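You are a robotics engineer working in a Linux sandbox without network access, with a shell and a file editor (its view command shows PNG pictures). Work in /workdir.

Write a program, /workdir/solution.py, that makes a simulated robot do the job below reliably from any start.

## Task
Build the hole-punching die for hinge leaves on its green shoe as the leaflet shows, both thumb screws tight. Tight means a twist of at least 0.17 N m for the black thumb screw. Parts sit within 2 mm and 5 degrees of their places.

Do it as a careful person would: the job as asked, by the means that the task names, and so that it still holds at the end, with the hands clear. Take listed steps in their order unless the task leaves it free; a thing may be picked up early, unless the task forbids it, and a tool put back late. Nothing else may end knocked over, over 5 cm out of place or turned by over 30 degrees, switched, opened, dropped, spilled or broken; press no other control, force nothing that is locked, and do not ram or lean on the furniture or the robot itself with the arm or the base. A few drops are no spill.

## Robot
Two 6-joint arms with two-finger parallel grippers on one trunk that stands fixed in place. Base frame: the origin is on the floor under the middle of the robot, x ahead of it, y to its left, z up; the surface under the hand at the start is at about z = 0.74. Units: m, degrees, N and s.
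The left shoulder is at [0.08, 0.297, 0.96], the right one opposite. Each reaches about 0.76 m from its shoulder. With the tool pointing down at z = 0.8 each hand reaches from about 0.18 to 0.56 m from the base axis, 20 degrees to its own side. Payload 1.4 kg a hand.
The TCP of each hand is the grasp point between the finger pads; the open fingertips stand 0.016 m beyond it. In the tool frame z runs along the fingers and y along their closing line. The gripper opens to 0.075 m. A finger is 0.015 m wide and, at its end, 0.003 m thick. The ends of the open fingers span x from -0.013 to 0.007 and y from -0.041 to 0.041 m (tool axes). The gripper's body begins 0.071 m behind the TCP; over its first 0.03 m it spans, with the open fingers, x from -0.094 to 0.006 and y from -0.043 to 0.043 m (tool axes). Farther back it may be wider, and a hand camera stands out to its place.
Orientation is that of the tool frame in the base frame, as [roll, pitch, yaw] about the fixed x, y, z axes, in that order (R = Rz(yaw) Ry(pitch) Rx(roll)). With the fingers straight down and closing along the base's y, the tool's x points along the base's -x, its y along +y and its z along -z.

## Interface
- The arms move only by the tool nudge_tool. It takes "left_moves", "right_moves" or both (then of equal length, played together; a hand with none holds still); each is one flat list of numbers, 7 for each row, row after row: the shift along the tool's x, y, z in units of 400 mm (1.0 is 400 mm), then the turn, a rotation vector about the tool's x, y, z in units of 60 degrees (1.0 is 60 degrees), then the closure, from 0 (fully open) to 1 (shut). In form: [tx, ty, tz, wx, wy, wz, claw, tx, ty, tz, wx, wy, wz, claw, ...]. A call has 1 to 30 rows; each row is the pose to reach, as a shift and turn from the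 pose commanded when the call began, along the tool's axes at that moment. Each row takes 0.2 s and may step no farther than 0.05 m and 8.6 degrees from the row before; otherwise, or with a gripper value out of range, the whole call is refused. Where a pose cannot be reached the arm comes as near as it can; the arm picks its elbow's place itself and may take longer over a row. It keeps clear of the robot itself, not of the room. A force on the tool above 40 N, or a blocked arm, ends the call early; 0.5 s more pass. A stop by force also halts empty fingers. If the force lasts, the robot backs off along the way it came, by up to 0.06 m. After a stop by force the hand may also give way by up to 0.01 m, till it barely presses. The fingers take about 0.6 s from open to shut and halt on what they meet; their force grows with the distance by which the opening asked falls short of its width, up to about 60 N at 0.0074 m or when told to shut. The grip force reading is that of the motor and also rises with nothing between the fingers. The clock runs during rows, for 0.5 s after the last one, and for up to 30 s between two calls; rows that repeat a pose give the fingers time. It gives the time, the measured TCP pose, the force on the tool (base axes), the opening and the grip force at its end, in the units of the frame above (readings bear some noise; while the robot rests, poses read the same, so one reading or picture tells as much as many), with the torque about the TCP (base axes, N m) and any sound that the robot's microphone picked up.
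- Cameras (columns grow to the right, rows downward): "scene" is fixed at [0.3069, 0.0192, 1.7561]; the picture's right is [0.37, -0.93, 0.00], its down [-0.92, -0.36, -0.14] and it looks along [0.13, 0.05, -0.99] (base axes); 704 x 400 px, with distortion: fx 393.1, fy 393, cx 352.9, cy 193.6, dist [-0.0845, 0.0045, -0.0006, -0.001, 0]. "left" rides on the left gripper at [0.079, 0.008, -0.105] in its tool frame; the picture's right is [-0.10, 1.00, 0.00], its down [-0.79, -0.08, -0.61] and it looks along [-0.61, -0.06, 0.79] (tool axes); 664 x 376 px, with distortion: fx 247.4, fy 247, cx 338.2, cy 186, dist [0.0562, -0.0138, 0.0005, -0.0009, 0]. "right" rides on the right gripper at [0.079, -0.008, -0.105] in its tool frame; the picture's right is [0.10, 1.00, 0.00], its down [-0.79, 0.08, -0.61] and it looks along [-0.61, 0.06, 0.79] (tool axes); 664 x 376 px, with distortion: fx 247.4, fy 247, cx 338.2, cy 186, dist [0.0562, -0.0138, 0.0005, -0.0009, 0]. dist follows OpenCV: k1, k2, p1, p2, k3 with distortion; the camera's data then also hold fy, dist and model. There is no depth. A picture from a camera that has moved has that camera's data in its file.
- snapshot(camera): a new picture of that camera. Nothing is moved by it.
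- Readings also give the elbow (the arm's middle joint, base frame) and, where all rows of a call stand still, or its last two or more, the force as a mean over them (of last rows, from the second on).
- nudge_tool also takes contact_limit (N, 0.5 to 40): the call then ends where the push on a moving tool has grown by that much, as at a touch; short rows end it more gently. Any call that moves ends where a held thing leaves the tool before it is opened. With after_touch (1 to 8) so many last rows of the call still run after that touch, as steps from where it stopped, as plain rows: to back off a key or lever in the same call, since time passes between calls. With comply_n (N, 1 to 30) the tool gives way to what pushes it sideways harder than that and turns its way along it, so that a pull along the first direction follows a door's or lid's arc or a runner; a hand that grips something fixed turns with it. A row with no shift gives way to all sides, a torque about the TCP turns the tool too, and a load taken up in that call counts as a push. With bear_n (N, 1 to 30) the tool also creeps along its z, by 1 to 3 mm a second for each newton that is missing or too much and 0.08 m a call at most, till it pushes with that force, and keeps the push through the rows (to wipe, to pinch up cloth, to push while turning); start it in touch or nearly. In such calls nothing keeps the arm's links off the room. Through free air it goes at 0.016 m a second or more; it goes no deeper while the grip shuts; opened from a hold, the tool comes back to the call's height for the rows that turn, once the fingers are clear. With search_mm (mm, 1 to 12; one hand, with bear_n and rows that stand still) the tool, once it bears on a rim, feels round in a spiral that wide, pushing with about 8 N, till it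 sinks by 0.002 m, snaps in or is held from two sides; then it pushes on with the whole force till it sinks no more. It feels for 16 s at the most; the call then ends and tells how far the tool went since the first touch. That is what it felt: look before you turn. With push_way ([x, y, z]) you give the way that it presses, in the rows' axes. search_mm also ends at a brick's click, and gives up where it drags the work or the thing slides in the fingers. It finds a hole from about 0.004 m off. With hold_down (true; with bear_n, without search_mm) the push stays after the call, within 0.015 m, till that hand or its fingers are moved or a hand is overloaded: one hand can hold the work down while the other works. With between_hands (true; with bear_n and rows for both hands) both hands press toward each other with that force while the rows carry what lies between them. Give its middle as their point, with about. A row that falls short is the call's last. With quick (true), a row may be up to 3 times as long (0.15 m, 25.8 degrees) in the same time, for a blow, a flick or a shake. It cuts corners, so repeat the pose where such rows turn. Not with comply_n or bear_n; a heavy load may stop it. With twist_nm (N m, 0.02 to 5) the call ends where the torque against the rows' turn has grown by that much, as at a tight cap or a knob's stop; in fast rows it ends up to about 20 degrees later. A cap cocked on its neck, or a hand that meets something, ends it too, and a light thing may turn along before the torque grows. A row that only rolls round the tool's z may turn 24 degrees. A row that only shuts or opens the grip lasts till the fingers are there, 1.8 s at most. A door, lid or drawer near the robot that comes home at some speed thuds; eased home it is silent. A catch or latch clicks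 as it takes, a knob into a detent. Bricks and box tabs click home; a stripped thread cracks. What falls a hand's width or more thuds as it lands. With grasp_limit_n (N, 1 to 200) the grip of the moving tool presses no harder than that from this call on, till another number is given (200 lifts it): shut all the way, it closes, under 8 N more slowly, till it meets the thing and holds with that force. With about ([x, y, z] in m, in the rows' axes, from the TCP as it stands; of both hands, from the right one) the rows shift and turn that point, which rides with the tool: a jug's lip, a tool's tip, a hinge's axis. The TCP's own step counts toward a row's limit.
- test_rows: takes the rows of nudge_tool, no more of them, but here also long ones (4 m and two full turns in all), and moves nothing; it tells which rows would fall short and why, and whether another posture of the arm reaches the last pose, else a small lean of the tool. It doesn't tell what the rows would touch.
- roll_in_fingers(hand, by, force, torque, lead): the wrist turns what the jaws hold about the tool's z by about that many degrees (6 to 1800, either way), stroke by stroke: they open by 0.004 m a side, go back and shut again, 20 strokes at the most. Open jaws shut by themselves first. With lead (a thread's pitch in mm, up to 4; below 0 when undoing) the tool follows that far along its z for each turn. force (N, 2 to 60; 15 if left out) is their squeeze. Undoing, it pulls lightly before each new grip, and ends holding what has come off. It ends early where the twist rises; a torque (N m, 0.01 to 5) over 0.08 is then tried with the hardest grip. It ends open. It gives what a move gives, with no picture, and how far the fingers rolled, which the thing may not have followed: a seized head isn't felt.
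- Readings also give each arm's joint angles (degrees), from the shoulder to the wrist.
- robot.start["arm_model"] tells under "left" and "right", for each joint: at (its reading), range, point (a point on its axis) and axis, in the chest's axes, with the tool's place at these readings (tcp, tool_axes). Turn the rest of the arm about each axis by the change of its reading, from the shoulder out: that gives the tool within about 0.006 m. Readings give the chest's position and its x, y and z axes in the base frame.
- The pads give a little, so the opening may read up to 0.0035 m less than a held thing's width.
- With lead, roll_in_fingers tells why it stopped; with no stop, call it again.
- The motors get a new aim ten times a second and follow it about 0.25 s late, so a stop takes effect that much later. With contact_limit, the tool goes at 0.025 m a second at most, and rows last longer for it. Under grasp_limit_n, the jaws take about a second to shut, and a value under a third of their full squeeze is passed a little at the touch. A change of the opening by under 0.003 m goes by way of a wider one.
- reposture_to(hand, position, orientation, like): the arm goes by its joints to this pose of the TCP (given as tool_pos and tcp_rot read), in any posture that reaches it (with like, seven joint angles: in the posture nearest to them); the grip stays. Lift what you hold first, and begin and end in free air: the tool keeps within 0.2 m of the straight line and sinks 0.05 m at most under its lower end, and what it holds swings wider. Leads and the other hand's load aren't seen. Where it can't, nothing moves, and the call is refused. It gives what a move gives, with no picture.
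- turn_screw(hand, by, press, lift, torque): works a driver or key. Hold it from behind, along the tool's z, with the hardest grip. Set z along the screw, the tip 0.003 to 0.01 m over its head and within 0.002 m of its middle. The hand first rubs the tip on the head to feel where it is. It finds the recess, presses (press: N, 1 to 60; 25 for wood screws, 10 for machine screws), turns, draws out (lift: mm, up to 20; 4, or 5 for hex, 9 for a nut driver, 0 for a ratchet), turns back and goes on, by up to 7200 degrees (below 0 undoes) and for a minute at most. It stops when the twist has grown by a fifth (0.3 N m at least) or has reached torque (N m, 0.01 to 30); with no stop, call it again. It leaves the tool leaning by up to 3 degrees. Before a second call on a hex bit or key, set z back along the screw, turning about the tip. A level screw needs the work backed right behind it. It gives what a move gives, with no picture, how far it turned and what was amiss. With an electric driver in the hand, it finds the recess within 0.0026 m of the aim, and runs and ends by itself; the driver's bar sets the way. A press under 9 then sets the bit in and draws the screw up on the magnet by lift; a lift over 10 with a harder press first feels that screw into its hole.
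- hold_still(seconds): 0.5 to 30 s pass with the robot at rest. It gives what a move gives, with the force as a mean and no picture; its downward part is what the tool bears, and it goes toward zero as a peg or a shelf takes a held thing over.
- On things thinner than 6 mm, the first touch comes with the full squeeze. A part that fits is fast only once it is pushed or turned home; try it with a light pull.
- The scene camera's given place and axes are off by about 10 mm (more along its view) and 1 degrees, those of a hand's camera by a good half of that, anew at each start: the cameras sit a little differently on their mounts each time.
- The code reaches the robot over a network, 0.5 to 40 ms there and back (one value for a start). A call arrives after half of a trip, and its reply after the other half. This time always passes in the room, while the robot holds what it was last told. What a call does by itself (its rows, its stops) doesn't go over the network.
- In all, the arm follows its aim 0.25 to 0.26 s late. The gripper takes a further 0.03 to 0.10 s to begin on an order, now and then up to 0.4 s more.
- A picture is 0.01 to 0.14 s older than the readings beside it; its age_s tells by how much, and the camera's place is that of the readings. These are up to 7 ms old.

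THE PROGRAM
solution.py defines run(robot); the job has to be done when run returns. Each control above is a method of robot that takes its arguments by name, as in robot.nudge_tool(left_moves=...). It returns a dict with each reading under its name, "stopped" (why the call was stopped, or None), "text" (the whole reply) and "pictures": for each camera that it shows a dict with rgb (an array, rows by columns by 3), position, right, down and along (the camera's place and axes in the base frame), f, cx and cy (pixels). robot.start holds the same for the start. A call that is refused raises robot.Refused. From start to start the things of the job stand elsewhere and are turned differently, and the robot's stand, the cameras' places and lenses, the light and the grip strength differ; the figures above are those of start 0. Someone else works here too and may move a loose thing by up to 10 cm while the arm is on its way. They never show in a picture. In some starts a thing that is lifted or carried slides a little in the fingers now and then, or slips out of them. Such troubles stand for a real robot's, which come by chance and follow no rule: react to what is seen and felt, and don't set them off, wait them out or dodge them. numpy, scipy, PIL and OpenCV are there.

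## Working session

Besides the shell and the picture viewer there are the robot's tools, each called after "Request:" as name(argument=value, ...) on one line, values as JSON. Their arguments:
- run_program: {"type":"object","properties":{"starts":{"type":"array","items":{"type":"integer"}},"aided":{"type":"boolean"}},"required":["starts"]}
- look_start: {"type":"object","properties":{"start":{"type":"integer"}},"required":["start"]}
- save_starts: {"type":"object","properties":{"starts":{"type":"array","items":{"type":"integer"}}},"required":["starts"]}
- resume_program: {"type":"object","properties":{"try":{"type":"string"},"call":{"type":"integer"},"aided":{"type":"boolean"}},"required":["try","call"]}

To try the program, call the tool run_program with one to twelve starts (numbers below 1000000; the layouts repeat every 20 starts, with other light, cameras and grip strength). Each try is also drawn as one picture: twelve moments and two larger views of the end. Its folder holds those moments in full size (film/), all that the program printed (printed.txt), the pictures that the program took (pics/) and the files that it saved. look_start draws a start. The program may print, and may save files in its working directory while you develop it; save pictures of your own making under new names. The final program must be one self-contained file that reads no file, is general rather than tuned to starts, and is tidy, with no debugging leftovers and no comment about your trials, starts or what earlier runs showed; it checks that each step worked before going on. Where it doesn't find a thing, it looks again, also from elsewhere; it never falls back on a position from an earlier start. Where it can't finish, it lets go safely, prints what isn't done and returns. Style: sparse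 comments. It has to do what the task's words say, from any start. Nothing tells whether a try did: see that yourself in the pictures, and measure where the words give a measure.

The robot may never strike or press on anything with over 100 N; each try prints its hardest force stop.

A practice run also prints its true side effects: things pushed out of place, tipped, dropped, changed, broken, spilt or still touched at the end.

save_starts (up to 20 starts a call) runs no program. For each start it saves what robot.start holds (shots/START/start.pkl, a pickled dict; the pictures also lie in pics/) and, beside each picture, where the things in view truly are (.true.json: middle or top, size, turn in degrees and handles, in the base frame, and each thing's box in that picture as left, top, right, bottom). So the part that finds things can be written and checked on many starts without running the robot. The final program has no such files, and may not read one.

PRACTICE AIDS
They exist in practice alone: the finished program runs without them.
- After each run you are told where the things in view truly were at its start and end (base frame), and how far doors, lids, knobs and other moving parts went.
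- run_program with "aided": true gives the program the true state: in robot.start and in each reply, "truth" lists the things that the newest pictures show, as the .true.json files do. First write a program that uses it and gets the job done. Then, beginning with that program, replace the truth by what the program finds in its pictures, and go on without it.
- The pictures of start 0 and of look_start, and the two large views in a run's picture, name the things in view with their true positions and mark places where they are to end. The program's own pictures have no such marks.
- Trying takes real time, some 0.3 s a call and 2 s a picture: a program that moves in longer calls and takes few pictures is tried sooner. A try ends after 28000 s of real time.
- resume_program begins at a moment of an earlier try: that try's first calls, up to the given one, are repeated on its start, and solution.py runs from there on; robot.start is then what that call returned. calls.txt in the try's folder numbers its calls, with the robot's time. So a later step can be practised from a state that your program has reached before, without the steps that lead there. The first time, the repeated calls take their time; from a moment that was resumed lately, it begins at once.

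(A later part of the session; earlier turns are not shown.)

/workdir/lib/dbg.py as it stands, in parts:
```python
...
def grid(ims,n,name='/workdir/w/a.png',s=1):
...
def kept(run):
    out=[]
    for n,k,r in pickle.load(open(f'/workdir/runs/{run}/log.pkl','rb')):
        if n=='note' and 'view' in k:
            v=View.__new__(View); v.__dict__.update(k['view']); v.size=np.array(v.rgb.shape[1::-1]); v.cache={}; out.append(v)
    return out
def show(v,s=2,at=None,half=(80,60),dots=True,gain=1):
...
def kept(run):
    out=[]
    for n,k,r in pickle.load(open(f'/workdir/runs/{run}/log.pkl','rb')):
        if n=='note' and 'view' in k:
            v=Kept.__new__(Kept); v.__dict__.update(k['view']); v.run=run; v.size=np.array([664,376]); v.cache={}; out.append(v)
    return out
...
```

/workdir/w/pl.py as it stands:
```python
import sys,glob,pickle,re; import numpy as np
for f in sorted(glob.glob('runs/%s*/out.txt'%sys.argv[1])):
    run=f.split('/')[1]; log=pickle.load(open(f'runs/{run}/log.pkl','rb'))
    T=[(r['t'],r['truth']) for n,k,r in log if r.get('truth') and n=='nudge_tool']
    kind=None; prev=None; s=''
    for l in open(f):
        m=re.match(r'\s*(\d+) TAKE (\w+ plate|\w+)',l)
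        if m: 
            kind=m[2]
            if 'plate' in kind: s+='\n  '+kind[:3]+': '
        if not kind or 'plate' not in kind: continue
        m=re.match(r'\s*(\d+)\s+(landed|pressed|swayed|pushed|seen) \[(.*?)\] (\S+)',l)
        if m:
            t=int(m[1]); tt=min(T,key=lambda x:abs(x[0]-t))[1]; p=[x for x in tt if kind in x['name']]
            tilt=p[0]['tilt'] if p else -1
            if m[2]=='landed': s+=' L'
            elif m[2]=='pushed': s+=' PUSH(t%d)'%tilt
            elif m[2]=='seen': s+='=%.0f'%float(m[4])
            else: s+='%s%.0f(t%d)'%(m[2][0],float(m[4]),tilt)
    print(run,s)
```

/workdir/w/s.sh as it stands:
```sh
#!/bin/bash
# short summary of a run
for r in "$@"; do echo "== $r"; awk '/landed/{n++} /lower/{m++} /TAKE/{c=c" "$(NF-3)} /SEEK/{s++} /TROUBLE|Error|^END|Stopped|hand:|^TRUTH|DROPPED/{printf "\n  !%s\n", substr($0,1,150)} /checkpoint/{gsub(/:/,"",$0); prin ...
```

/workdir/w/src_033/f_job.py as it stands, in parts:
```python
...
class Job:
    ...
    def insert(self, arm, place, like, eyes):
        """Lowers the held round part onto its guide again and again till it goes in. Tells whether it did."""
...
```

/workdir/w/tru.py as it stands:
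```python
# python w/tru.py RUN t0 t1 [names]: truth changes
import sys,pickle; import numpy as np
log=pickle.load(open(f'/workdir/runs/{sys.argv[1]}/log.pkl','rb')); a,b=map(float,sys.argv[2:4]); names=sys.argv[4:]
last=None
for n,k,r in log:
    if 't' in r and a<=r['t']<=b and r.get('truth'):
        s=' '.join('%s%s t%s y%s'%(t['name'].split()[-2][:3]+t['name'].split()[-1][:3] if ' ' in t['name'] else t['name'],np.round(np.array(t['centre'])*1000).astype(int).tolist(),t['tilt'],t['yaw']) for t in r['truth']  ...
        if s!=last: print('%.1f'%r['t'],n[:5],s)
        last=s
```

```bash
cd /workdir; w/s.sh $(ls runs | grep ^033) | cut -c1-420; python w/pl.py 033
```

```text
== 033_start100
survey[L0 G0] dowel[L1 G1 1.04] dowel[L4 G4 1.76] dieP[L1 G2 9.87] bush[L2 G1 2.99] bush[L5 G3 4.78] bush[L2 G3 5.12] 
  ! 424 TROUBLE  the pillar does not go in
pillar[L15 G1 0.78] pillar[L5 G2 2.11] spring[L1 G1 0.84] spring[L1 G2 2.06] punchP[L3 G1 6.48] punch[L3 G2 4.03] punch[L1 G1 4.46] punch[L1 G2 4.58] topP[L2 G3 4.97] screw[L1 G1 2.14] screw[L2 G1 2.96] screw[L0 G3] screw[L0 G2] ring[L0 G1] 
  !TRUTH pi(-1,0,0,t2) sp(1,0,0) pi(0,0,0) sp(-1,0,0) diP(0,0,0) puP(0,1,0) toP(-1,1,-1) sc(-1,1,-1) sc(0,1,-1)
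  !END t=1681 cpu=59 real=2839 mem=235
== 033_start101
survey[L0 G0 S2] dowel[L2 G3 0.79] dowel[L2 G2 1.37] 
  ! 261 TROUBLE  the hand has met something
dieP[L4 G2 11.91 13.37] bush[L1 G1 3.59] bush[L3 G3 4.87] bush[L3 G1 5.59] pillar[L2 G2 0.66] pillar[L1 G4 1.22] spring[L1 G1 1.09] spring[L1 G4 1.84] 
  ! 718 TROUBLE  the hand has met something
punchP[L2 G1 7.67] punch[L2 G1 3.83] punch[L2 G4 5.27] 
  ! 918 TROUBLE  it cannot be reached
  ! 938 TROUBLE  it cannot be reached
  ! 953 TROUBLE  there is no place for the punch as it is held
  !1045 TROUBLE  there is no place for the punch as it is held
  !1124 TROUBLE  there is no place for the punch as it is held
  !1706 TROUBLE  there is no place for the punch as it is held
punch[L2 G8 251.64 250.47 250.51 252.14 13.57 S28] topP[L1 G2 3.04] screw[L1 G1 2.16] screw[L1 G5 5.36] screw[L0 G1] screw[L0 G1] ring[L0 G5] 
  !TRUTH sp(1,0,0) pi(0,0,0) diP(-1,1,0) puP(0,0,0) toP(0,0,-1) sc(1,0,-1) sc(0,0,-1)
  !END t=2684 cpu=120 real=3648 mem=314
== 033_start104
survey[L0 G0 S5] dowel[L4 G1 3.26] dowel[L2 G1 6.41] dieP[L2 G1 6.66] bush[L1 G1 3.31] 
  ! 357 TROUBLE  stopped in row 9 (right hand): the held thing left the tool; the commanded pose is now the measured one
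  ! 357 TROUBLE  the bush is not where it should be
bush[L1 G3 4.68 9.80 S1] bush[L1 G3 28.95 3.94] pillar[L2 G2 2.72] pillar[L2 G3 6.63] spring[L2 G1 2.23] spring[L1 G1 1.39] 
  ! 754 TROUBLE  the hand has met something
punchP[L3 G1 5.71] punch[L3 G3 4.84] punch[L1 G2 7.05] punch[L2 G2 9.75] topP[L1 G2 5.29] screw[L1 G3 3.40] screw[L1 G2 7.28] screw[L0 G3] screw[L0 G2] ring[L0 G9] 
  !TRUTH pi(0,0,0) do(0,0,0,t2) sp(0,0,0) pi(0,0,0) do(0,0,0) sp(0,0,0) diP(0,-1,0) bu(0,-1,0) bu(1,0,0) bu(-1,-1,0,t180) puP(0,-1,0) toP(0,0,-1) sc(0,-1
  !END t=1902 cpu=73 real=2841 mem=223
== 033_start107
survey[L0 G0 S1] dowel[L2 G2 0.83] dowel[L3 G1 1.16] dieP[L2 G1 6.22] bush[L2 G1 2.57] bush[L6 G1 2.75] bush[L5 G1 3.01] pillar[L1 G1 0.51] pillar[L4 G1 1.42] spring[L1 G3 0.90] spring[L2 G2 1.68] punchP[L1 G1 4.25] punch[L1 G1 3.95] punch[L1 G1 4.02] punch[L1 G1 4.18] topP[L1 G5 29.28 3.55] screw[L1 G3 1.88] screw[L2 G1 3.39] screw[L0 G3] screw[L0 G2] ring[L0 G3] 
  !TRUTH sp(0,0,0) diP(0,0,0) puP(-1,1,0) toP(0,1,-1) sc(-1,1,-1) sc(0,1,-1)
  !END t=1686 cpu=68 real=2758 mem=221
== 033_start110
survey[L0 G0 S2] dowel[L3 G2 1.62] dowel[L3 G2 3.64] dieP[L2 G1 6.04] 
  ! 252 TROUBLE  the arm fell short
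bush[L1 G2 3.01 3.68] bush[L1 G1 4.08] bush[L2 G1 4.09] pillar[L3 G1 1.22] pillar[L3 G2 4.32] spring[L1 G2 1.29] spring[L1 G2 4.36] punchP[L2 G1 4.70] punch[L3 G2 4.54] punch[L2 G2 5.50] punch[L2 G3 6.35] topP[L1 G2 4.19] screw[L2 G2 2.60] screw[L1 G2 2.14] screw[L0 G3] screw[L0 G2] ring[L0 G3] 
  !TRUTH pi(-1,0,0) pi(0,0,0) sp(-1,0,0) diP(-1,-1,0) puP(0,1,0) toP(-1,1,-1) sc(-1,1,-1) sc(0,1,-1)
  !END t=1708 cpu=66 real=2721 mem=227
== 033_start119
survey[L0 G0 S15] dowel[L2 G2 0.73] dowel[L3 G1 0.82] dieP[L2 G1 8.09] bush[L2 G1 2.66] bush[L4 G1 4.42] bush[L1 G4 12.58 3.65 S1] pillar[L2 G2 0.42] pillar[L2 G2 0.79] spring[L2 G1 0.54] spring[L2 G2 0.81] punchP[L3 G1 5.34] punch[L1 G1 3.54] punch[L2 G2 3.59] punch[L2 G1 4.02] 
  !1160 TROUBLE  the top plate is not where it should be
topP[L1 G1 1.60 4.32 S1] screw[L1 G1 1.87] screw[L1 G1 2.14] screw[L0 G1] screw[L0 G1] ring[L0 G2] 
  !TRUTH pi(0,0,0) sp(1,0,0) pi(-1,0,0) diP(-1,-1,0) puP(0,0,0) toP(0,0,-1) sc(0,0,-1) sc(-1,0,-1)
  !END t=1976 cpu=84 real=2993 mem=249
== 033_start123
survey[L0 G0 S2] dowel[L5 G3 2.73] 
  ! 132 TROUBLE  the arm fell short
dowel[L1 G2 3.39 3.81] dieP[L1 G2 3.31] bush[L2 G1 2.69] bush[L2 G2 4.58] bush[L1 G1 4.97] pillar[L2 G1 2.10] pillar[L4 G3 5.88] spring[L1 G2 1.50] spring[L1 G1 1.48] punchP[L1 G2 3.20] punch[L1 G2 3.82] punch[L3 G2 6.21] punch[L2 G2 7.51] topP[L1 G2 4.79] screw[L1 G1 2.16] screw[L2 G4 6.54] screw[L0 G2] screw[L0 G1] ring[L0 G1] 
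  !TRUTH pi(-1,0,0,t2) do(0,0,0,t2) sp(1,0,0) pi(0,0,0) sp(-1,0,0) diP(-1,-1,0) bu(-1,0,0) bu(0,-1,0) bu(-1,-1,0) puP(-1,0,0) toP(-1,0,-1) sc(0,0,-1) sc(
  !END t=1572 cpu=56 real=2625 mem=228
== 033_start126
survey[L0 G0] dowel[L4 G1 1.51] dowel[L2 G2 2.38] dieP[L1 G1 2.98] bush[L1 G1 2.35] bush[L1 G1 2.52] bush[L1 G1 3.00] pillar[L1 G1 1.07] pillar[L5 G1 4.02] spring[L1 G1 1.23] spring[L1 G2 2.81] punchP[L1 G1 2.05] punch[L1 G2 3.58] punch[L1 G1 3.47] punch[L1 G1 4.29] topP[L1 G2 1.54] screw[L1 G1 1.85] screw[L1 G2 3.65] screw[L0 G1] 
  !1389 TROUBLE  stopped in row 9 (right hand): the held thing left the tool; the commanded pose is now the measured one
screw[L0 G2] ring[L0 G3] 
  !TRUTH pi(0,0,0) sp(-1,0,0) pi(0,0,0) sp(0,0,0) diP(-1,0,0) puP(0,0,0) toP(0,0,-1) sc(1,0,-1) sc(0,0,-1) do(195,725,36) st(90,860,24)
  !END t=1610 cpu=57 real=2542 mem=203
== 033_start132
survey[L0 G0] dowel[L2 G1 1.45] dowel[L1 G2 2.26] dieP[L1 G1 3.04] bush[L1 G1 2.28] bush[L1 G1 2.54] bush[L1 G1 2.67] pillar[L2 G2 1.06] pillar[L1 G2 3.44] spring[L1 G1 0.48] spring[L1 G3 3.21] punchP[L1 G1 2.08] punch[L1 G3 4.12] punch[L1 G3 4.35] punch[L3 G1 5.84] topP[L1 G2 2.13] screw[L2 G1 1.84] screw[L1 G2 4.35] screw[L0 G1] screw[L0 G1] ring[L0 G1] 
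  !TRUTH pi(1,0,0) sp(-1,-1,0) pi(0,0,0) sp(1,0,0) diP(-1,0,0) puP(0,0,0) toP(0,0,-1) sc(0,0,-1) sc(1,0,-1) do(195,725,36) st(90,860,24)
  !END t=1492 cpu=55 real=2459 mem=221
== 033_start135
survey[L0 G0] dowel[L2 G3 2.09] dowel[L3 G1 3.81] dieP[L1 G1 4.21] bush[L2 G2 2.92] bush[L3 G1 4.65] bush[L1 G2 4.90] pillar[L2 G1 1.38] pillar[L3 G1 4.39] spring[L1 G1 1.29] 
  ! 504 TROUBLE  the spring is not where it should be
spring[L1 G1 3.16 5.37 S1] punchP[L1 G1 3.67] punch[L2 G2 3.92] punch[L1 G2 4.25] punch[L1 G3 5.38] topP[L1 G1 4.31] screw[L2 G2 2.86] screw[L2 G2 5.21] screw[L0 G1] screw[L0 G1] ring[L0 G4] 
  !TRUTH pi(-1,0,0) sp(-1,0,0) diP(-1,0,0) puP(0,0,0) toP(0,0,-1) sc(-1,0,-1) sc(1,0,-1)
  !END t=1648 cpu=57 real=2602 mem=219
== 033_start136
survey[L0 G0] dowel[L2 G2 1.48] dowel[L8 G1 2.97] dieP[L1 G1 3.16] bush[L2 G1 2.35] bush[L3 G1 2.56] bush[L3 G1 3.90] pillar[L3 G2 0.87] pillar[L2 G1 3.38] spring[L1 G1 1.26] spring[L1 G1 1.64] punchP[L1 G2 2.38] punch[L4 G2 3.81] punch[L2 G2 4.01] punch[L1 G3 6.09] topP[L1 G1 2.32] screw[L5 G1 2.79] screw[L2 G2 4.45] screw[L0 G2] 
  !1454 TROUBLE  stopped in row 5 (right hand): the held thing left the tool; the commanded pose is now the measured one
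screw[L0 G2] ring[L0 G2] 
  !TRUTH pi(0,0,0) sp(0,0,0) pi(0,0,0) sp(0,-1,0) diP(-1,-1,0) puP(0,0,0) toP(0,0,-1) sc(0,0,-1) sc(0,0,-1)
  !END t=1666 cpu=60 real=2763 mem=231
== 033_start138
survey[L0 G0 S2] dowel[L2 G1 0.72] dowel[L3 G2 1.57] dieP[L2 G1 3.18] bush[L5 G1 2.66] bush[L2 G2 2.84] bush[L4 G2 3.29] pillar[L1 G1 0.43] pillar[L2 G1 1.64] spring[L1 G1 0.55] spring[L1 G1 1.87] punchP[L1 G1 2.57] punch[L2 G1 3.88] punch[L2 G1 3.87] punch[L4 G2 24.42 8.91] topP[L2 G1 2.94] screw[L1 G1 1.87] screw[L2 G1 3.06] screw[L0 G1] screw[L0 G1] ring[L0 G2] 
  !TRUTH pi(0,0,0) sp(0,1,0) pi(0,0,0) sp(-1,0,0) diP(0,0,0) puP(0,0,0) toP(0,0,-1) sc(0,0,-1) sc(0,0,-1)
  !END t=1775 cpu=74 real=2774 mem=216
033_start100 
  die:  Lp5(t0)p7(t0) PUSH(t0)=18
  pun:  Lp5(t3)p5(t3) Lp2(t1)p2(t1)p3(t1) L PUSH(t0)=30
  top:  Lp2(t1)p2(t1)p2(t1) Lp1(t1)p7(t1) PUSH(t1)=19
033_start101 
  die:  Lp2(t1)p3(t1)p6(t5) Lp-8(t1)p-7(t0)p-3(t1)
  die:  Lp-0(t0)p0(t1)p0(t1) L PUSH(t0)=17
  pun:  Lp1(t0)p1(t0)p1(t0) L PUSH(t0)=29
  top:  Lp5(t0) PUSH(t1)=20
033_start104 
  die:  Lp1(t1)p2(t0)p2(t1) L PUSH(t0)=20
  pun:  Lp2(t1)p10(t7) Lp3(t1)p3(t1)p7(t4) L PUSH(t0)=29
  top:  Lp1(t0)p2(t1)p10(t1) PUSH(t0)=19
033_start107 
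  die:  Lp1(t1)p1(t1)p1(t1) L PUSH(t1)=19
  pun:  L PUSH(t1)=29
  top: 
  top:  Lp8(t1) PUSH(t0)=18
033_start110 
  die:  Lp1(t1)p1(t1)p1(t1) L PUSH(t1)=18
  pun:  Lp3(t2)p7(t5) L PUSH(t1)=29
  top:  Lp3(t1)p8(t0) PUSH(t0)=19
033_start119 
  die:  Lp1(t1)p2(t1)p2(t1) Lp9(t0) PUSH(t0)=19
  top: 
  pun:  Lp6(t5) Lp3(t3)p5(t5) L PUSH(t0)=29
  top: 
  top:  Lp3(t0)p9(t0) PUSH(t0)=19
033_start123 
  die:  Lp5(t0) PUSH(t1)=19
  pun:  L PUSH(t0)=29
  top:  Lp4(t0) PUSH(t0)=18
033_start126 
  die:  L PUSH(t0)=19
  pun:  L PUSH(t1)=30
  top:  L PUSH(t0)=19
033_start132 
  die:  L PUSH(t0)=19
  pun:  L PUSH(t1)=29
  top:  Lp6(t0) PUSH(t0)=19
033_start135 
  die:  L PUSH(t0)=19
  pun:  L PUSH(t0)=29
  top:  Lp3(t0)p9(t0) PUSH(t0)=19
033_start136 
  die:  L PUSH(t0)=19
  pun:  L PUSH(t0)=29
  top:  Lp7(t0) PUSH(t0)=18
033_start138 
  die:  Lp0(t1)p0(t1)p0(t1) Lp8(t1) PUSH(t1)=19
  pun:  L PUSH(t0)=29
  top:  Lp0(t0)p0(t1)p0(t1) Lp6(t1) PUSH(t1)=18
```

```bash
cd /workdir; awk '/checkpoint bush at 0/{f=1} f{print} /checkpoint bush at -26/{exit}' runs/033_start104/out.txt | cut -c1-170; cat w/v.py; ls w/*.png | head -40
```

```text
[checkpoint bush at 0 mm: call 203 t=339.7 cpu=24]
 340 TAKE bush [ 0.646 -0.178  0.739] lean 1.3 arm 1 cost 4.68 0.96 tilt 31.14
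 343    look [0.80] bush [ 0.646 -0.178  0.739] lean 1.3
 347    lower [-0.5 -0.6  1.5]
 351    lower [-0.2 -0.3 -0.8]
 351    look [0.83] bush [ 0.646 -0.178  0.739] lean 1.3
 352    grip 12.80
 354    look [0.84] foot [ 9.7  0.1 25. ] axis [31.3 -0. ] sd [0.5 0.1 0.6]
 354  PUT cost 0.95 True foot [ 9.7  0.1 25. ] axis [31.3 -0. ] sd [0.5 0.1 0.6]
 357 TROUBLE  stopped in row 9 (right hand): the held thing left the tool; the commanded pose is now the measured one
 357 TROUBLE  the bush is not where it should be
 357 SEEK [bush] [ 0.624 -0.145  0.750] 4
 386   tried bush [ 0.654 -0.161  0.747] 90.22 0.61 True
 386  found bush [ 0.65  -0.171  0.747] lean 90.3 0.70
 386 TAKE bush [ 0.708 -0.154  0.739] lean 1.0 arm 1 cost 9.80 3.81 tilt 45.76
 392    look [0.80] bush [ 0.708 -0.155  0.739] lean 1.0
 396    lower [-1.4 -0.7 -1.7]
 396    look [0.68] bush [ 0.708 -0.155  0.739] lean 1.0
 398    grip 12.80
 400    look [0.74] foot [ 9.9  0.  23.6] axis [45.2  0. ] sd [0.5 0.1 0.6]
 400  PUT cost 2.15 True foot [ 9.9  0.  23.6] axis [45.2  0. ] sd [0.5 0.1 0.6]
 410    look [0.67 0.85] foot [10.8 -0.  22.5] axis [44.9 -0.1] sd [0.3 0.1 0.3]
 413    landed [ 0.2 -0.2  0.0] 1.02 aim [ 0.0  0.0  0.0] trim [ 0.1  0.1  0.0]
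 414    pressed [-0.6  0.3  0.0] 7.51 [ 1.2 -0.5  5.3]
 417    pushed [ 1.3  1.5  2.0] [-1.7 -1.5 10.0]
 418    look [0.67 0.72] foot [10.9 -0.  22.6] axis [46.2 -0.1] sd [0.3 0.2 0.4]
 418    seen [ 0.7  0.2  0.0] 7.36
 421    look [0.72 0.86] bush [ 0.56  -0.071  0.761] lean 0.1
 421    left at [ 0.9 -0.5 -0.5] 0.12
[checkpoint bush at 26 mm: call 254 t=421.1 cpu=29]
 421 TAKE bush [ 0.657 -0.154  0.747] lean 89.5 arm 1 cost 28.95 5.63 tilt 45.39
 426    look [0.79] bush [ 0.657 -0.153  0.747] lean 89.5
 431    lower [-1.0  0.0  0.2]
 431    look [0.72] bush [ 0.657 -0.153  0.747] lean 89.5
 432    grip 12.70
 434    look [0.77] foot [-6.5  0.  23.9] axis [-44.7   0. ] sd [0.6 0.2 0.7]
 434  PUT cost 19.97 [ 0.420 -0.040  0.740] foot [-6.5  0.  23.9] axis [-44.7   0. ] sd [0.6 0.2 0.7]
 456    look [0.90 0.76] foot [-6.8  0.1 24.7] axis [-44.2   0.1] sd [0.2 0.2 0.3]
 463    look [0.79 0.86] bush [ 0.418 -0.038  0.74 ] lean 3.7
 463 TAKE bush [ 0.418 -0.038  0.74 ] lean 0.1 arm 1 cost 3.94 0.41 tilt 22.44
 478    look [0.78] bush [ 0.418 -0.037  0.74 ] lean 0.2
 481    lower [ 1.4 -1.5  0.4]
 484    lower [ 0.3 -0.3  0.2]
 484    look [0.82] bush [ 0.419 -0.037  0.74 ] lean 0.4
 486    grip 12.90
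 488    look [0.82] foot [ 8.   0.  27.7] axis [21.3 -0. ] sd [0.4 0.1 0.6]
 488  PUT cost 0.45 True foot [ 8.   0.  27.7] axis [21.3 -0. ] sd [0.4 0.1 0.6]
 496    look [0.78 0.70] foot [ 9.4 -0.1 25.7] axis [21.3 -0.2] sd [0.3 0.1 0.4]
 500    landed [ 0.0 -0.0 -0.0] 2.36 aim [ 0.0  0.0  0.0] trim [-0.0  0.2  0.0]
 501    pressed [-0.7 -0.5 -0.0] 9.75 [ 1.9  0.7  5.6]
 504    pushed [ 0.4 -1.3 -0.1] [ 2.9  0.7  9.6]
 505    look [0.78 -1.00] foot [ 8.9 -0.1 25.8] axis [20.1 -0.2] sd [0.5 0.2 0.6]
 505    seen [-0.5 -0.4 -0.0] 9.20
 508    look [0.76 0.75] bush [ 0.557 -0.123  0.762] lean 1.8
 508    left at [-0.6 -0.2 -0.4] 1.76
[checkpoint bush at -26 mm: call 304 t=507.7 cpu=35]
# python w/v.py RUN list | RUN i,j,k [y z | kind] [half] [scale]
import sys; sys.path.insert(0,'/workdir/lib')
from dbg import *
V=kept(sys.argv[1])
if sys.argv[2]=='list': print([v.tag for v in V]); sys.exit()
idx=[]
for s in sys.argv[2].split(','):
    if s[0]=='t':
        a,b=map(float,s[1:].split('-')); idx+=[i for i,v in enumerate(V) if a<=float(v.tag.split('t')[-1])<=b]
    else: idx.append(int(s))
opt=dict(a.split('=') for a in sys.argv[3:]); half=int(opt.get('h',60)); s=int(opt.get('s',3)); ims=[]
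for i in idx:
    v=V[i]; shoe=[b for b in v.bodies if b[0]=='shoe'][0]
    if 'y' in opt: at=shoe[1]+shoe[2]@[0,float(opt['y'])*MM,float(opt.get('z',10))*MM]
    elif 'at' in opt: at=np.array(eval(opt['at']))
    elif 'tcp' in opt: at=v.tool[0]+v.tool[1]@[0,0,float(opt['tcp'])*MM]
    else: at=None
    ims.append(show(v,s if at is not None else int(opt.get('s',1)),at,(half,int(opt.get('hv',half))),opt.get('d','1')=='1',float(opt.get('g',1))))
grid(ims,int(opt.get('n',4 if at is not None else 2)))
w/a.png
w/b.png
w/leaf.png
w/scenes0.png
w/scenes1.png
w/scenes2.png
w/scenes3.png
w/x4_0.png
w/x4_1.png
w/x4_10.png
w/x4_11.png
w/x4_2.png
w/x4_3.png
w/x4_4.png
w/x4_5.png
w/x4_6.png
w/x4_7.png
w/x4_8.png
w/x4_9.png
```

```bash
cd /workdir; python - <<'EOF'
import sys; sys.path.insert(0,'/workdir/lib')
from dbg import *
V=kept('033_start104'); ims=[]
for v in V:
    t=float(v.tag.split('t')[-1])
    if t in (343,354,392,400,410,426,431,434,456,463,478,484,488,496) or 380<t<387:
        B=[b for b in v.bodies if b[0]=='bush']
        tool=v.tool[0]
        if t<355: b=min(B,key=lambda b:norm(b[1]-[.646,-.178,.75]))
        elif t<387 or 420<t<435: b=min(B,key=lambda b:norm(b[1]-[.655,-.16,.75]))
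        elif t<411: b=min(B,key=lambda b:norm(b[1]-tool)) if v.side=='right' else max(B,key=lambda b:b[1][2])
        elif t<490: b=min(B,key=lambda b:norm(b[1]-[.418,-.04,.75]))
        else: b=max(B,key=lambda b:b[1][2])
        ims.append(show(v,6,b[1]+b[2]@[0,0,.0095],(20,20),False))
grid(ims,6)
EOF
```

```text
(no output)
```

View /workdir/w/a.png

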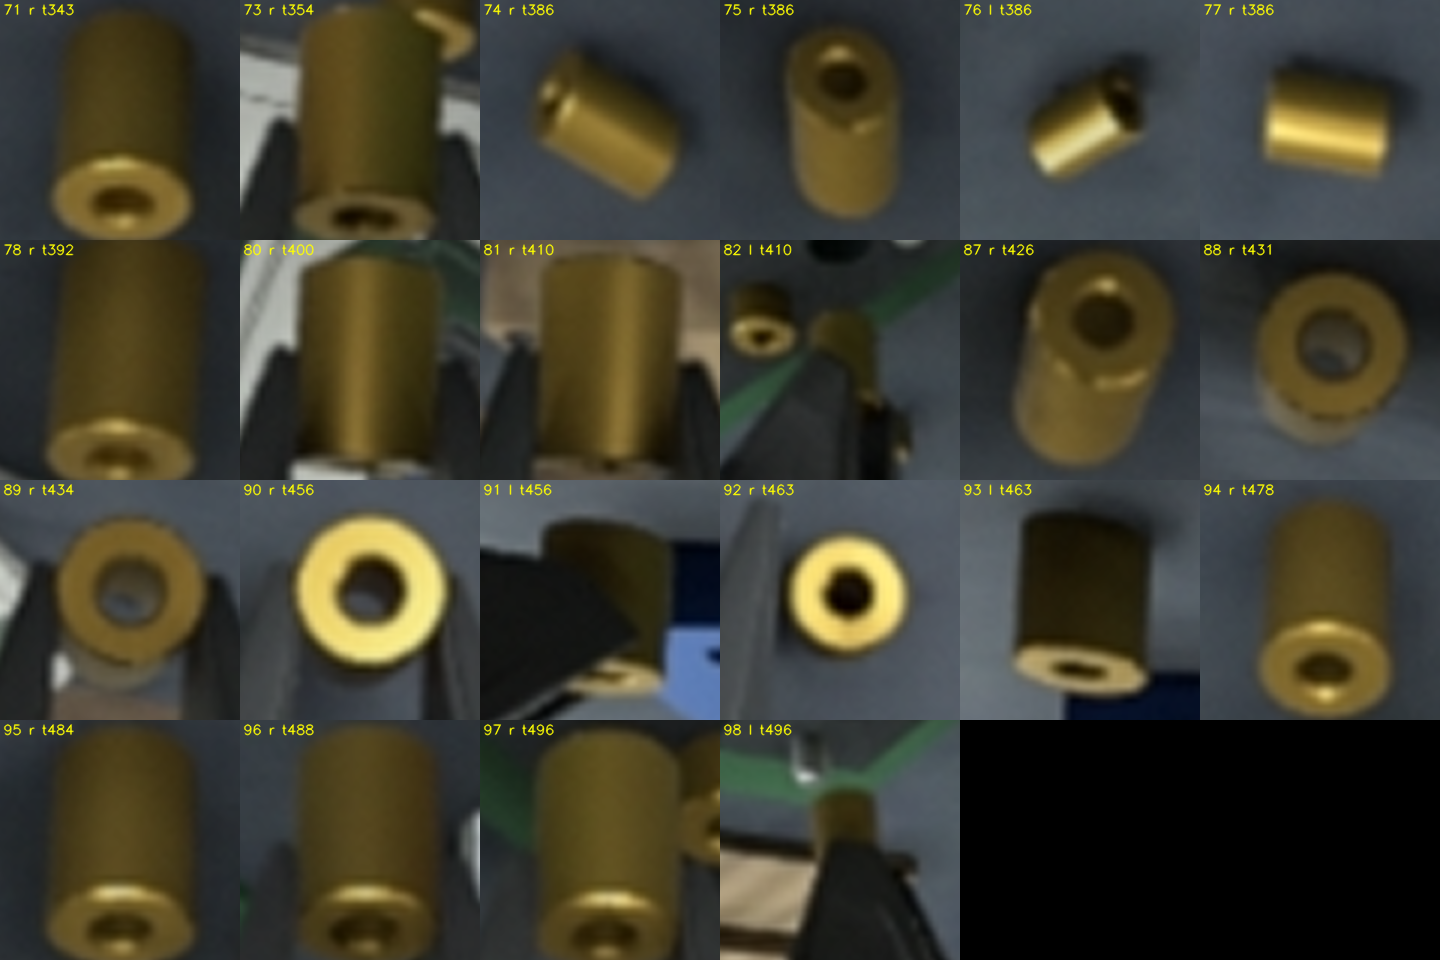

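View /workdir/w/leaf.png

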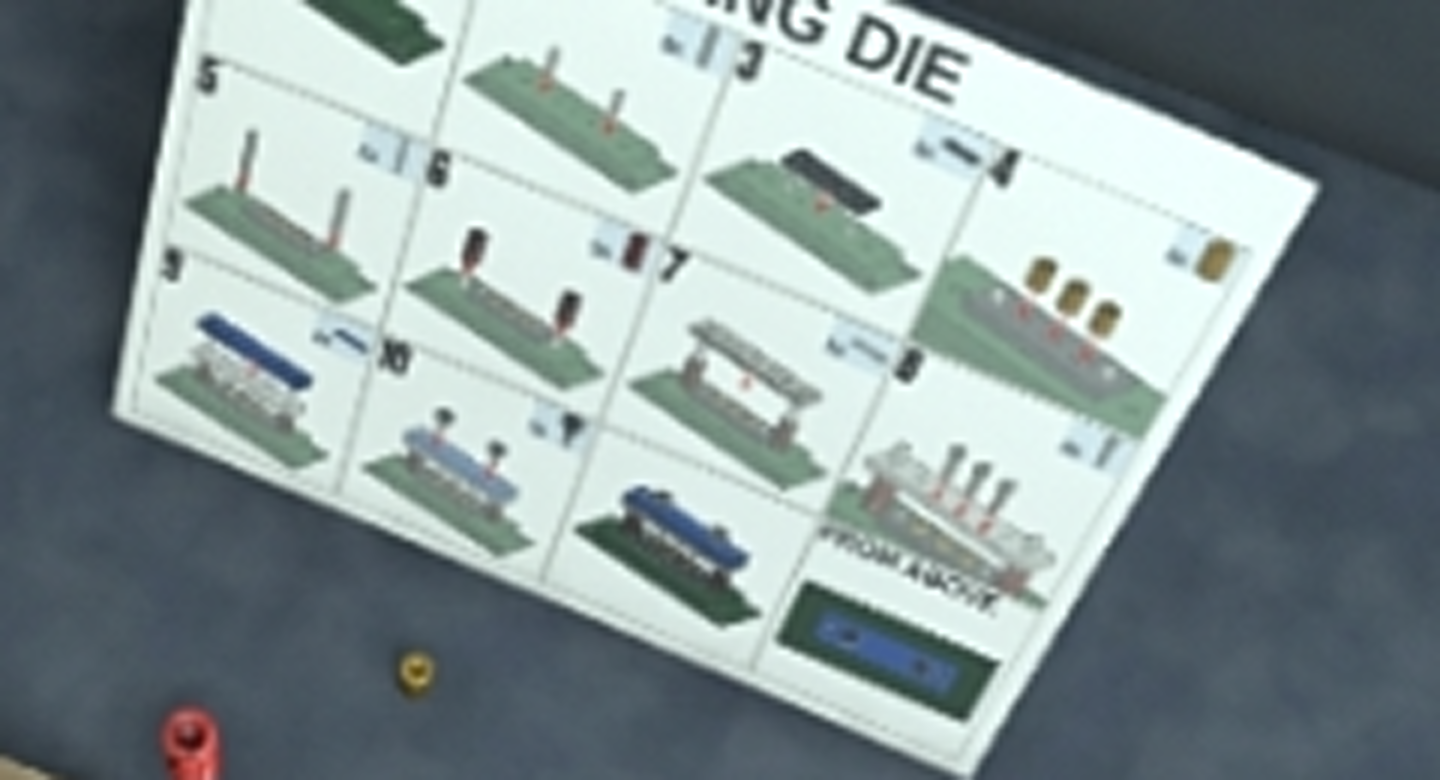

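```bash
cd /workdir; awk '/checkpoint punch at 26/{f=1} f{print} /checkpoint punch at -26/{exit}' runs/033_start101/out.txt | cut -c1-170; python w/tru.py 033_start101 880 1900 punch | cut -c1-220 | grep -v nothing | awk '{print}' | tail -30
```

```text
[checkpoint punch at 26 mm: call 539 t=900.4 cpu=44]
 918    review punch [0.518 0.238 0.744] lean 88.3 0.42
 918 TROUBLE  it cannot be reached
 938    review punch [0.518 0.238 0.744] lean 89.2 0.41
 938 TROUBLE  it cannot be reached
 938 TAKE punch [0.518 0.238 0.743] lean 85.2 arm 0 cost 251.64 0.46 tilt 12.99
 943    look [0.58] punch [0.518 0.238 0.743] lean 85.4
 947    lower [ 0.0  1.5 -0.2]
 947    look [0.75] punch [0.518 0.238 0.743] lean 85.5
 949    grip 10.50
 951    look [0.72] foot [38.5 -0.2 11.6] axis [  95. -178.] sd [0.4 0.2 1.4]
 951  PUT cost 1000.00 True foot [38.5 -0.2 11.6] axis [  95. -178.] sd [0.4 0.2 1.4]
 953    look [0.79] foot [36.1 -0.3 13. ] axis [  97.2 -176.9] sd [0.6 0.2 1.9]
 953 TROUBLE  there is no place for the punch as it is held
 953  PUT cost 1008.00 True foot [36.1 -0.3 13. ] axis [  97.2 -176.9] sd [0.6 0.2 1.9]
 972 SEEK [punch] [ 0.367  0.100  0.750] 4
1018   tried punch [ 0.362  0.102  0.746] 84.57 0.48 True
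1018   tried punch [ 0.386  0.166  0.759] 179.14 0.36 False
1018  found punch [0.345 0.113 0.744] lean 84.9 0.50
1018 TAKE punch [0.345 0.113 0.743] lean 85.1 arm 0 cost 250.47 0.02 tilt 4.86
1032    look [0.53] punch [0.346 0.114 0.743] lean 85.1
1036    lower [ 1.9  0.9  0.7]
1039    lower [ 0.4  1.3  1.1]
1039    look [0.70] punch [0.346 0.114 0.743] lean 85.1
1040    grip 10.60
1043    look [0.61] foot [38.6 -0.2 16.6] axis [88.7 -9.7] sd [0.5 0.2 1.7]
1043  PUT cost 1000.00 True foot [38.6 -0.2 16.6] axis [88.7 -9.7] sd [0.5 0.2 1.7]
1045    look [0.71] foot [36.3 -0.4 19.3] axis [ 89.4 -42.7] sd [0.6 0.2 2.2]
1045 TROUBLE  there is no place for the punch as it is held
1045  PUT cost 1008.00 True foot [36.3 -0.4 19.3] axis [ 89.4 -42.7] sd [0.6 0.2 2.2]
1055 SEEK [punch] [ 0.368  0.098  0.750] 4
1100   tried punch [ 0.362  0.101  0.745] 85.25 0.48 True
1100  found punch [0.344 0.111 0.744] lean 85.2 0.48
1100 TAKE punch [0.344 0.111 0.743] lean 85.1 arm 0 cost 250.51 0.02 tilt 4.86
1114    look [0.50] punch [0.345 0.111 0.743] lean 85.1
1118    lower [ 1.2  1.1  1.0]
1118    look [0.72] punch [0.345 0.111 0.743] lean 85.1
1120    grip 11.00
1122    look [0.69] foot [29.   0.2 15.8] axis [89.6 32.4] sd [0.5 0.2 1.4]
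1122  PUT cost 1000.00 True foot [29.   0.2 15.8] axis [89.6 32.4] sd [0.5 0.2 1.4]
1124    look [0.72] foot [26.2  0.3 18.3] axis [ 90.9 157.9] sd [0.7 0.1 2. ]
1124 TROUBLE  there is no place for the punch as it is held
1124  PUT cost 1008.00 True foot [26.2  0.3 18.3] axis [ 90.9 157.9] sd [0.7 0.1 2. ]
1133 SEEK [punch] [ 0.375  0.092  0.750] 4
1178   tried punch [ 0.371  0.094  0.745] 85.00 0.40 False
1178   tried punch [ 0.371  0.094  0.745] 84.93 0.39 False
1178   tried punch [ 0.370  0.094  0.745] 85.58 0.37 False
1178 SEEK [punch] [ 0.530  0.045  0.781] 3
1214 SEEK [punch] [ 0.371  0.094  0.745] 3
1247   tried punch [ 0.370  0.094  0.745] 85.10 0.41 False
1247   tried punch [ 0.370  0.094  0.745] 85.37 0.40 False
1247 SEEK [punch] [ 0.370  0.094  0.745] 3
1281 SEEK [punch] [ 0.593  0.064  0.760] 3
1310 SEEK [punch] [ 0.386  0.166  0.759] 3
1341 SEEK [punch] [ 0.470  0.000  0.740] 2
1368 SEEK [punch] [ 0.270  0.000  0.740] 2
1389 SEEK [punch] [ 0.470  0.210  0.740] 2
1399   tried punch [ 0.523  0.140  0.783] 1.03 0.46 False
1399   tried punch [ 0.494  0.166  0.782] 2.42 0.40 False
1399 SEEK [punch] [ 0.523  0.140  0.783] 3
1425 SEEK [punch] [ 0.494  0.166  0.782] 3
1451 SEEK [punch] [ 0.270  0.210  0.740] 2
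1475 SEEK [punch] [ 0.660  0.000  0.740] 2
1493 SEEK [punch] [ 0.660  0.210  0.740] 2
1502 SEEK [punch] [ 0.470 -0.210  0.740] 2
1513 SEEK [punch] [ 0.270 -0.210  0.740] 2
1535 SEEK [punch] [ 0.470  0.420  0.740] 2
1550 SEEK [punch] [ 0.270  0.420  0.740] 2
1561 SEEK [punch] [ 0.660 -0.210  0.740] 2
1572 SEEK [punch] [ 0.660  0.420  0.740] 2
1581 SEEK [punch] [ 0.470 -0.420  0.740] 2
1594 SEEK [punch] [ 0.270 -0.420  0.740] 2
1605 SEEK [punch] [ 0.660 -0.420  0.740] 2
1614 SEEK [punch] [ 0.526  0.079  0.779] 3
1644 SEEK [punch] [ 0.370  0.094  0.745] 3
1677   tried punch [ 0.371  0.094  0.745] 84.88 0.34 True
1677  found punch [0.353 0.104 0.744] lean 84.9 0.56
1677 TAKE punch [0.353 0.104 0.743] lean 85.1 arm 1 cost 252.14 1.36 tilt 4.95
1693    look [0.37] punch [0.354 0.105 0.743] lean 85.2
1697    lower [ 0.8 -2.0  0.6]
1700    lower [ 0.628 -0.761  0.878]
1700    look [0.57] punch [0.355 0.105 0.743] lean 85.3
1702    grip 10.50
1704    look [0.40] foot [41.6  0.6 14.1] axis [ 90.2 118.6] sd [0.4 0.2 1.8]
1704    look [0.54] foot [40.2  1.  19.9] axis [84.6  7.4] sd [0.5 0.2 2.2]
1704  PUT cost 1000.00 True foot [40.2  1.  19.9] axis [84.6  7.4] sd [0.5 0.2 2.2]
1706    look [0.59] foot [39.1  1.3 24.9] axis [76.6  1.6] sd [0.6 0.2 2.6]
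1706 TROUBLE  there is no place for the punch as it is held
1706  PUT cost 1008.00 True foot [39.1  1.3 24.9] axis [76.6  1.6] sd [0.6 0.2 2.6]
1717 SEEK [punch] [ 0.399 -0.038  0.750] 4
1762   tried punch [ 0.397 -0.036  0.745] 85.23 0.47 True
1762  found punch [ 0.386 -0.019  0.742] lean 85.8 0.38
1762 TAKE punch [ 0.386 -0.019  0.743] lean 85.1 arm 1 cost 13.57 1.98 tilt 17.64
1774    look [0.46] punch [ 0.388 -0.018  0.743] lean 85.2
1778    lower [ 2.5  0.3  1.6]
1781    lower [ 0.1  0.0  0.3]
1781    look [0.44] punch [ 0.388 -0.018  0.743] lean 85.2
1782    grip 10.70
1784    look [0.41] foot [37.7  0.1 31.5] axis [64.8 -0.1] sd [0.4 0.2 1. ]
1784  PUT cost 3.62 True foot [37.7  0.1 31.5] axis [64.8 -0.1] sd [0.4 0.2 1. ]
1800    look [0.59 0.43] foot [38.9  0.  29.4] axis [66.1  0.4] sd [0.2 0.2 0.4]
1803    landed [ 1.1  0.9  0.0] -0.05 aim [ 0.0  0.0  0.0] trim [ 0.0  0.0  0.0]
1804    pressed [ 1.4  1.0  0.0] 1.35 [ 0.5 -1.2  6.0]
1806    look [0.64 0.58] foot [39.1 -0.1 29.1] axis [66.7  0.1] sd [0.2 0.2 0.3]
1806    seen [ 2.4 -1.6  0.0] 0.05
1809    landed [ 0.1 -0.1  0.0] 0.21 aim [ 0.0  0.0  0.0] trim [-0.4 -0.3  0.0]
1810    pressed [-1.7 -1.5  0.0] 8.71 [ 0.9  0.5  3.0]
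1814    pushed [ 3.0  1.1 -0.4] [ 0.1  0.1  9.0]
1815    look [0.46 0.50] foot [39.2 -0.3 29.7] axis [66.4 -0.2] sd [0.6 0.2 1. ]
1815    seen [ 0.9  0.3  0.0] 32.32
1818    look [0.43 0.75] punch [0.496 0.047 0.786] lean 2.1
1818    left at [ 0.635  0.986  0.843] 2.07
[checkpoint punch at -26 mm: call 949 t=1818.2 cpu=103]
1528.6 nudge holpun[507, 76, 806] t0 y-87.0 holpun[507, 102, 806] t0 y-69.0 holpun[381, 97, 745] t85 y-96.0 punpla[507, 76, 813] t0 y-90.0
1593.7 nudge holpun[507, 102, 806] t0 y-69.0 holpun[381, 97, 745] t85 y-96.0 punpla[507, 76, 813] t0 y-90.0
1610.2 nudge holpun[507, 76, 806] t0 y-87.0 holpun[507, 102, 806] t0 y-69.0 holpun[381, 97, 745] t85 y-96.0 punpla[507, 76, 813] t0 y-90.0
1614.2 nudge holpun[507, 102, 806] t0 y-69.0 holpun[381, 97, 745] t85 y-96.0 punpla[507, 76, 813] t0 y-90.0
1626.1 nudge holpun[507, 76, 806] t0 y-87.0 holpun[507, 102, 806] t0 y-69.0 holpun[381, 97, 745] t85 y-96.0 punpla[507, 76, 813] t0 y-90.0
1701.8 nudge holpun[507, 76, 806] t0 y-87.0 holpun[507, 102, 806] t0 y-69.0 holpun[380, 97, 745] t85 y-97.0 punpla[507, 76, 813] t0 y-90.0
1703.9 nudge holpun[507, 76, 806] t0 y-87.0 holpun[507, 102, 806] t0 y-69.0 holpun[382, 98, 806] t85 y-94.0 punpla[507, 76, 813] t0 y-90.0
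1705.7 nudge holpun[507, 76, 806] t0 y-87.0 holpun[507, 102, 806] t0 y-69.0 holpun[383, 99, 807] t85 y-93.0 punpla[507, 76, 813] t0 y-90.0
1710.3 nudge holpun[507, 76, 806] t0 y-87.0 holpun[507, 102, 806] t0 y-69.0 holpun[408, -35, 782] t105 y157.0 punpla[507, 76, 813] t0 y-90.0
1712.3 nudge holpun[507, 76, 806] t0 y-87.0 holpun[507, 102, 806] t0 y-69.0 holpun[409, -35, 754] t105 y157.0 punpla[507, 76, 813] t0 y-90.0
1714.5 nudge holpun[507, 76, 806] t0 y-87.0 holpun[507, 102, 806] t0 y-69.0 holpun[408, -33, 745] t85 y-126.0 punpla[507, 76, 813] t0 y-90.0
1741.4 nudge holpun[507, 102, 806] t0 y-69.0 holpun[408, -33, 745] t85 y-126.0 punpla[507, 76, 813] t0 y-90.0
1755.7 nudge holpun[507, 76, 806] t0 y-87.0 holpun[507, 102, 806] t0 y-69.0 holpun[408, -33, 745] t85 y-126.0 punpla[507, 76, 813] t0 y-90.0
1782.3 nudge holpun[507, 76, 806] t0 y-87.0 holpun[507, 102, 806] t0 y-69.0 holpun[409, -31, 745] t85 y-110.0 punpla[507, 76, 813] t0 y-90.0
1784.4 nudge holpun[507, 76, 806] t0 y-87.0 holpun[507, 102, 806] t0 y-69.0 holpun[410, -31, 799] t85 y-109.0 punpla[507, 76, 813] t0 y-90.0
1791.3 nudge holpun[507, 76, 806] t0 y-87.0 holpun[507, 102, 806] t0 y-69.0 holpun[463, 16, 865] t43 y49.0 punpla[507, 76, 813] t0 y-90.0
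1795.0 nudge holpun[507, 76, 806] t0 y-87.0 holpun[507, 102, 806] t0 y-69.0 holpun[507, 46, 858] t3 y68.0 punpla[507, 76, 813] t0 y-90.0
1799.6 nudge holpun[507, 76, 806] t0 y-87.0 holpun[507, 102, 806] t0 y-69.0 holpun[507, 46, 859] t3 y68.0 punpla[507, 76, 813] t0 y-90.0
1803.0 nudge holpun[507, 76, 806] t0 y-87.0 holpun[507, 102, 806] t0 y-69.0 holpun[509, 49, 840] t2 y68.0 punpla[507, 76, 813] t0 y-90.0
1804.5 nudge holpun[507, 76, 806] t0 y-87.0 holpun[507, 102, 806] t0 y-69.0 holpun[509, 49, 838] t2 y68.0 punpla[507, 76, 813] t0 y-90.0
1808.7 nudge holpun[507, 76, 806] t0 y-87.0 holpun[507, 102, 806] t0 y-69.0 holpun[507, 50, 840] t1 y68.0 punpla[507, 76, 813] t0 y-90.0
1810.3 nudge holpun[507, 76, 806] t0 y-87.0 holpun[507, 102, 806] t0 y-69.0 holpun[505, 49, 830] t1 y67.0 punpla[507, 76, 813] t0 y-90.0
1812.4 nudge holpun[507, 76, 806] t0 y-87.0 holpun[507, 102, 806] t0 y-69.0 holpun[507, 50, 807] t2 y68.0 punpla[507, 76, 813] t0 y-90.0
1813.9 nudge holpun[507, 76, 806] t0 y-87.0 holpun[507, 102, 806] t0 y-69.0 holpun[507, 50, 807] t1 y68.0 punpla[507, 76, 813] t0 y-90.0
1816.6 nudge holpun[507, 76, 806] t0 y-87.0 holpun[507, 102, 806] t0 y-69.0 holpun[507, 50, 806] t0 y68.0 punpla[507, 76, 813] t0 y-90.0
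1866.9 nudge holpun[506, 76, 806] t0 y-87.0 holpun[507, 102, 806] t0 y-69.0 holpun[506, 50, 806] t0 y68.0 punpla[507, 76, 813] t0 y-90.0
1870.3 nudge holpun[506, 76, 807] t0 y-87.0 holpun[506, 102, 807] t0 y-69.0 holpun[506, 50, 807] t0 y68.0 punpla[506, 76, 813] t0 y-90.0
1871.9 nudge holpun[506, 76, 807] t1 y-87.0 holpun[506, 102, 807] t1 y-69.0 holpun[506, 50, 807] t1 y68.0 punpla[506, 76, 813] t1 y-90.0
1874.6 nudge holpun[506, 102, 806] t0 y-69.0 holpun[506, 50, 806] t0 y68.0 punpla[507, 76, 813] t0 y-90.0
1881.8 nudge holpun[506, 76, 806] t0 y-87.0 holpun[506, 102, 806] t0 y-69.0 holpun[506, 50, 806] t0 y68.0 punpla[507, 76, 813] t0 y-90.0
```

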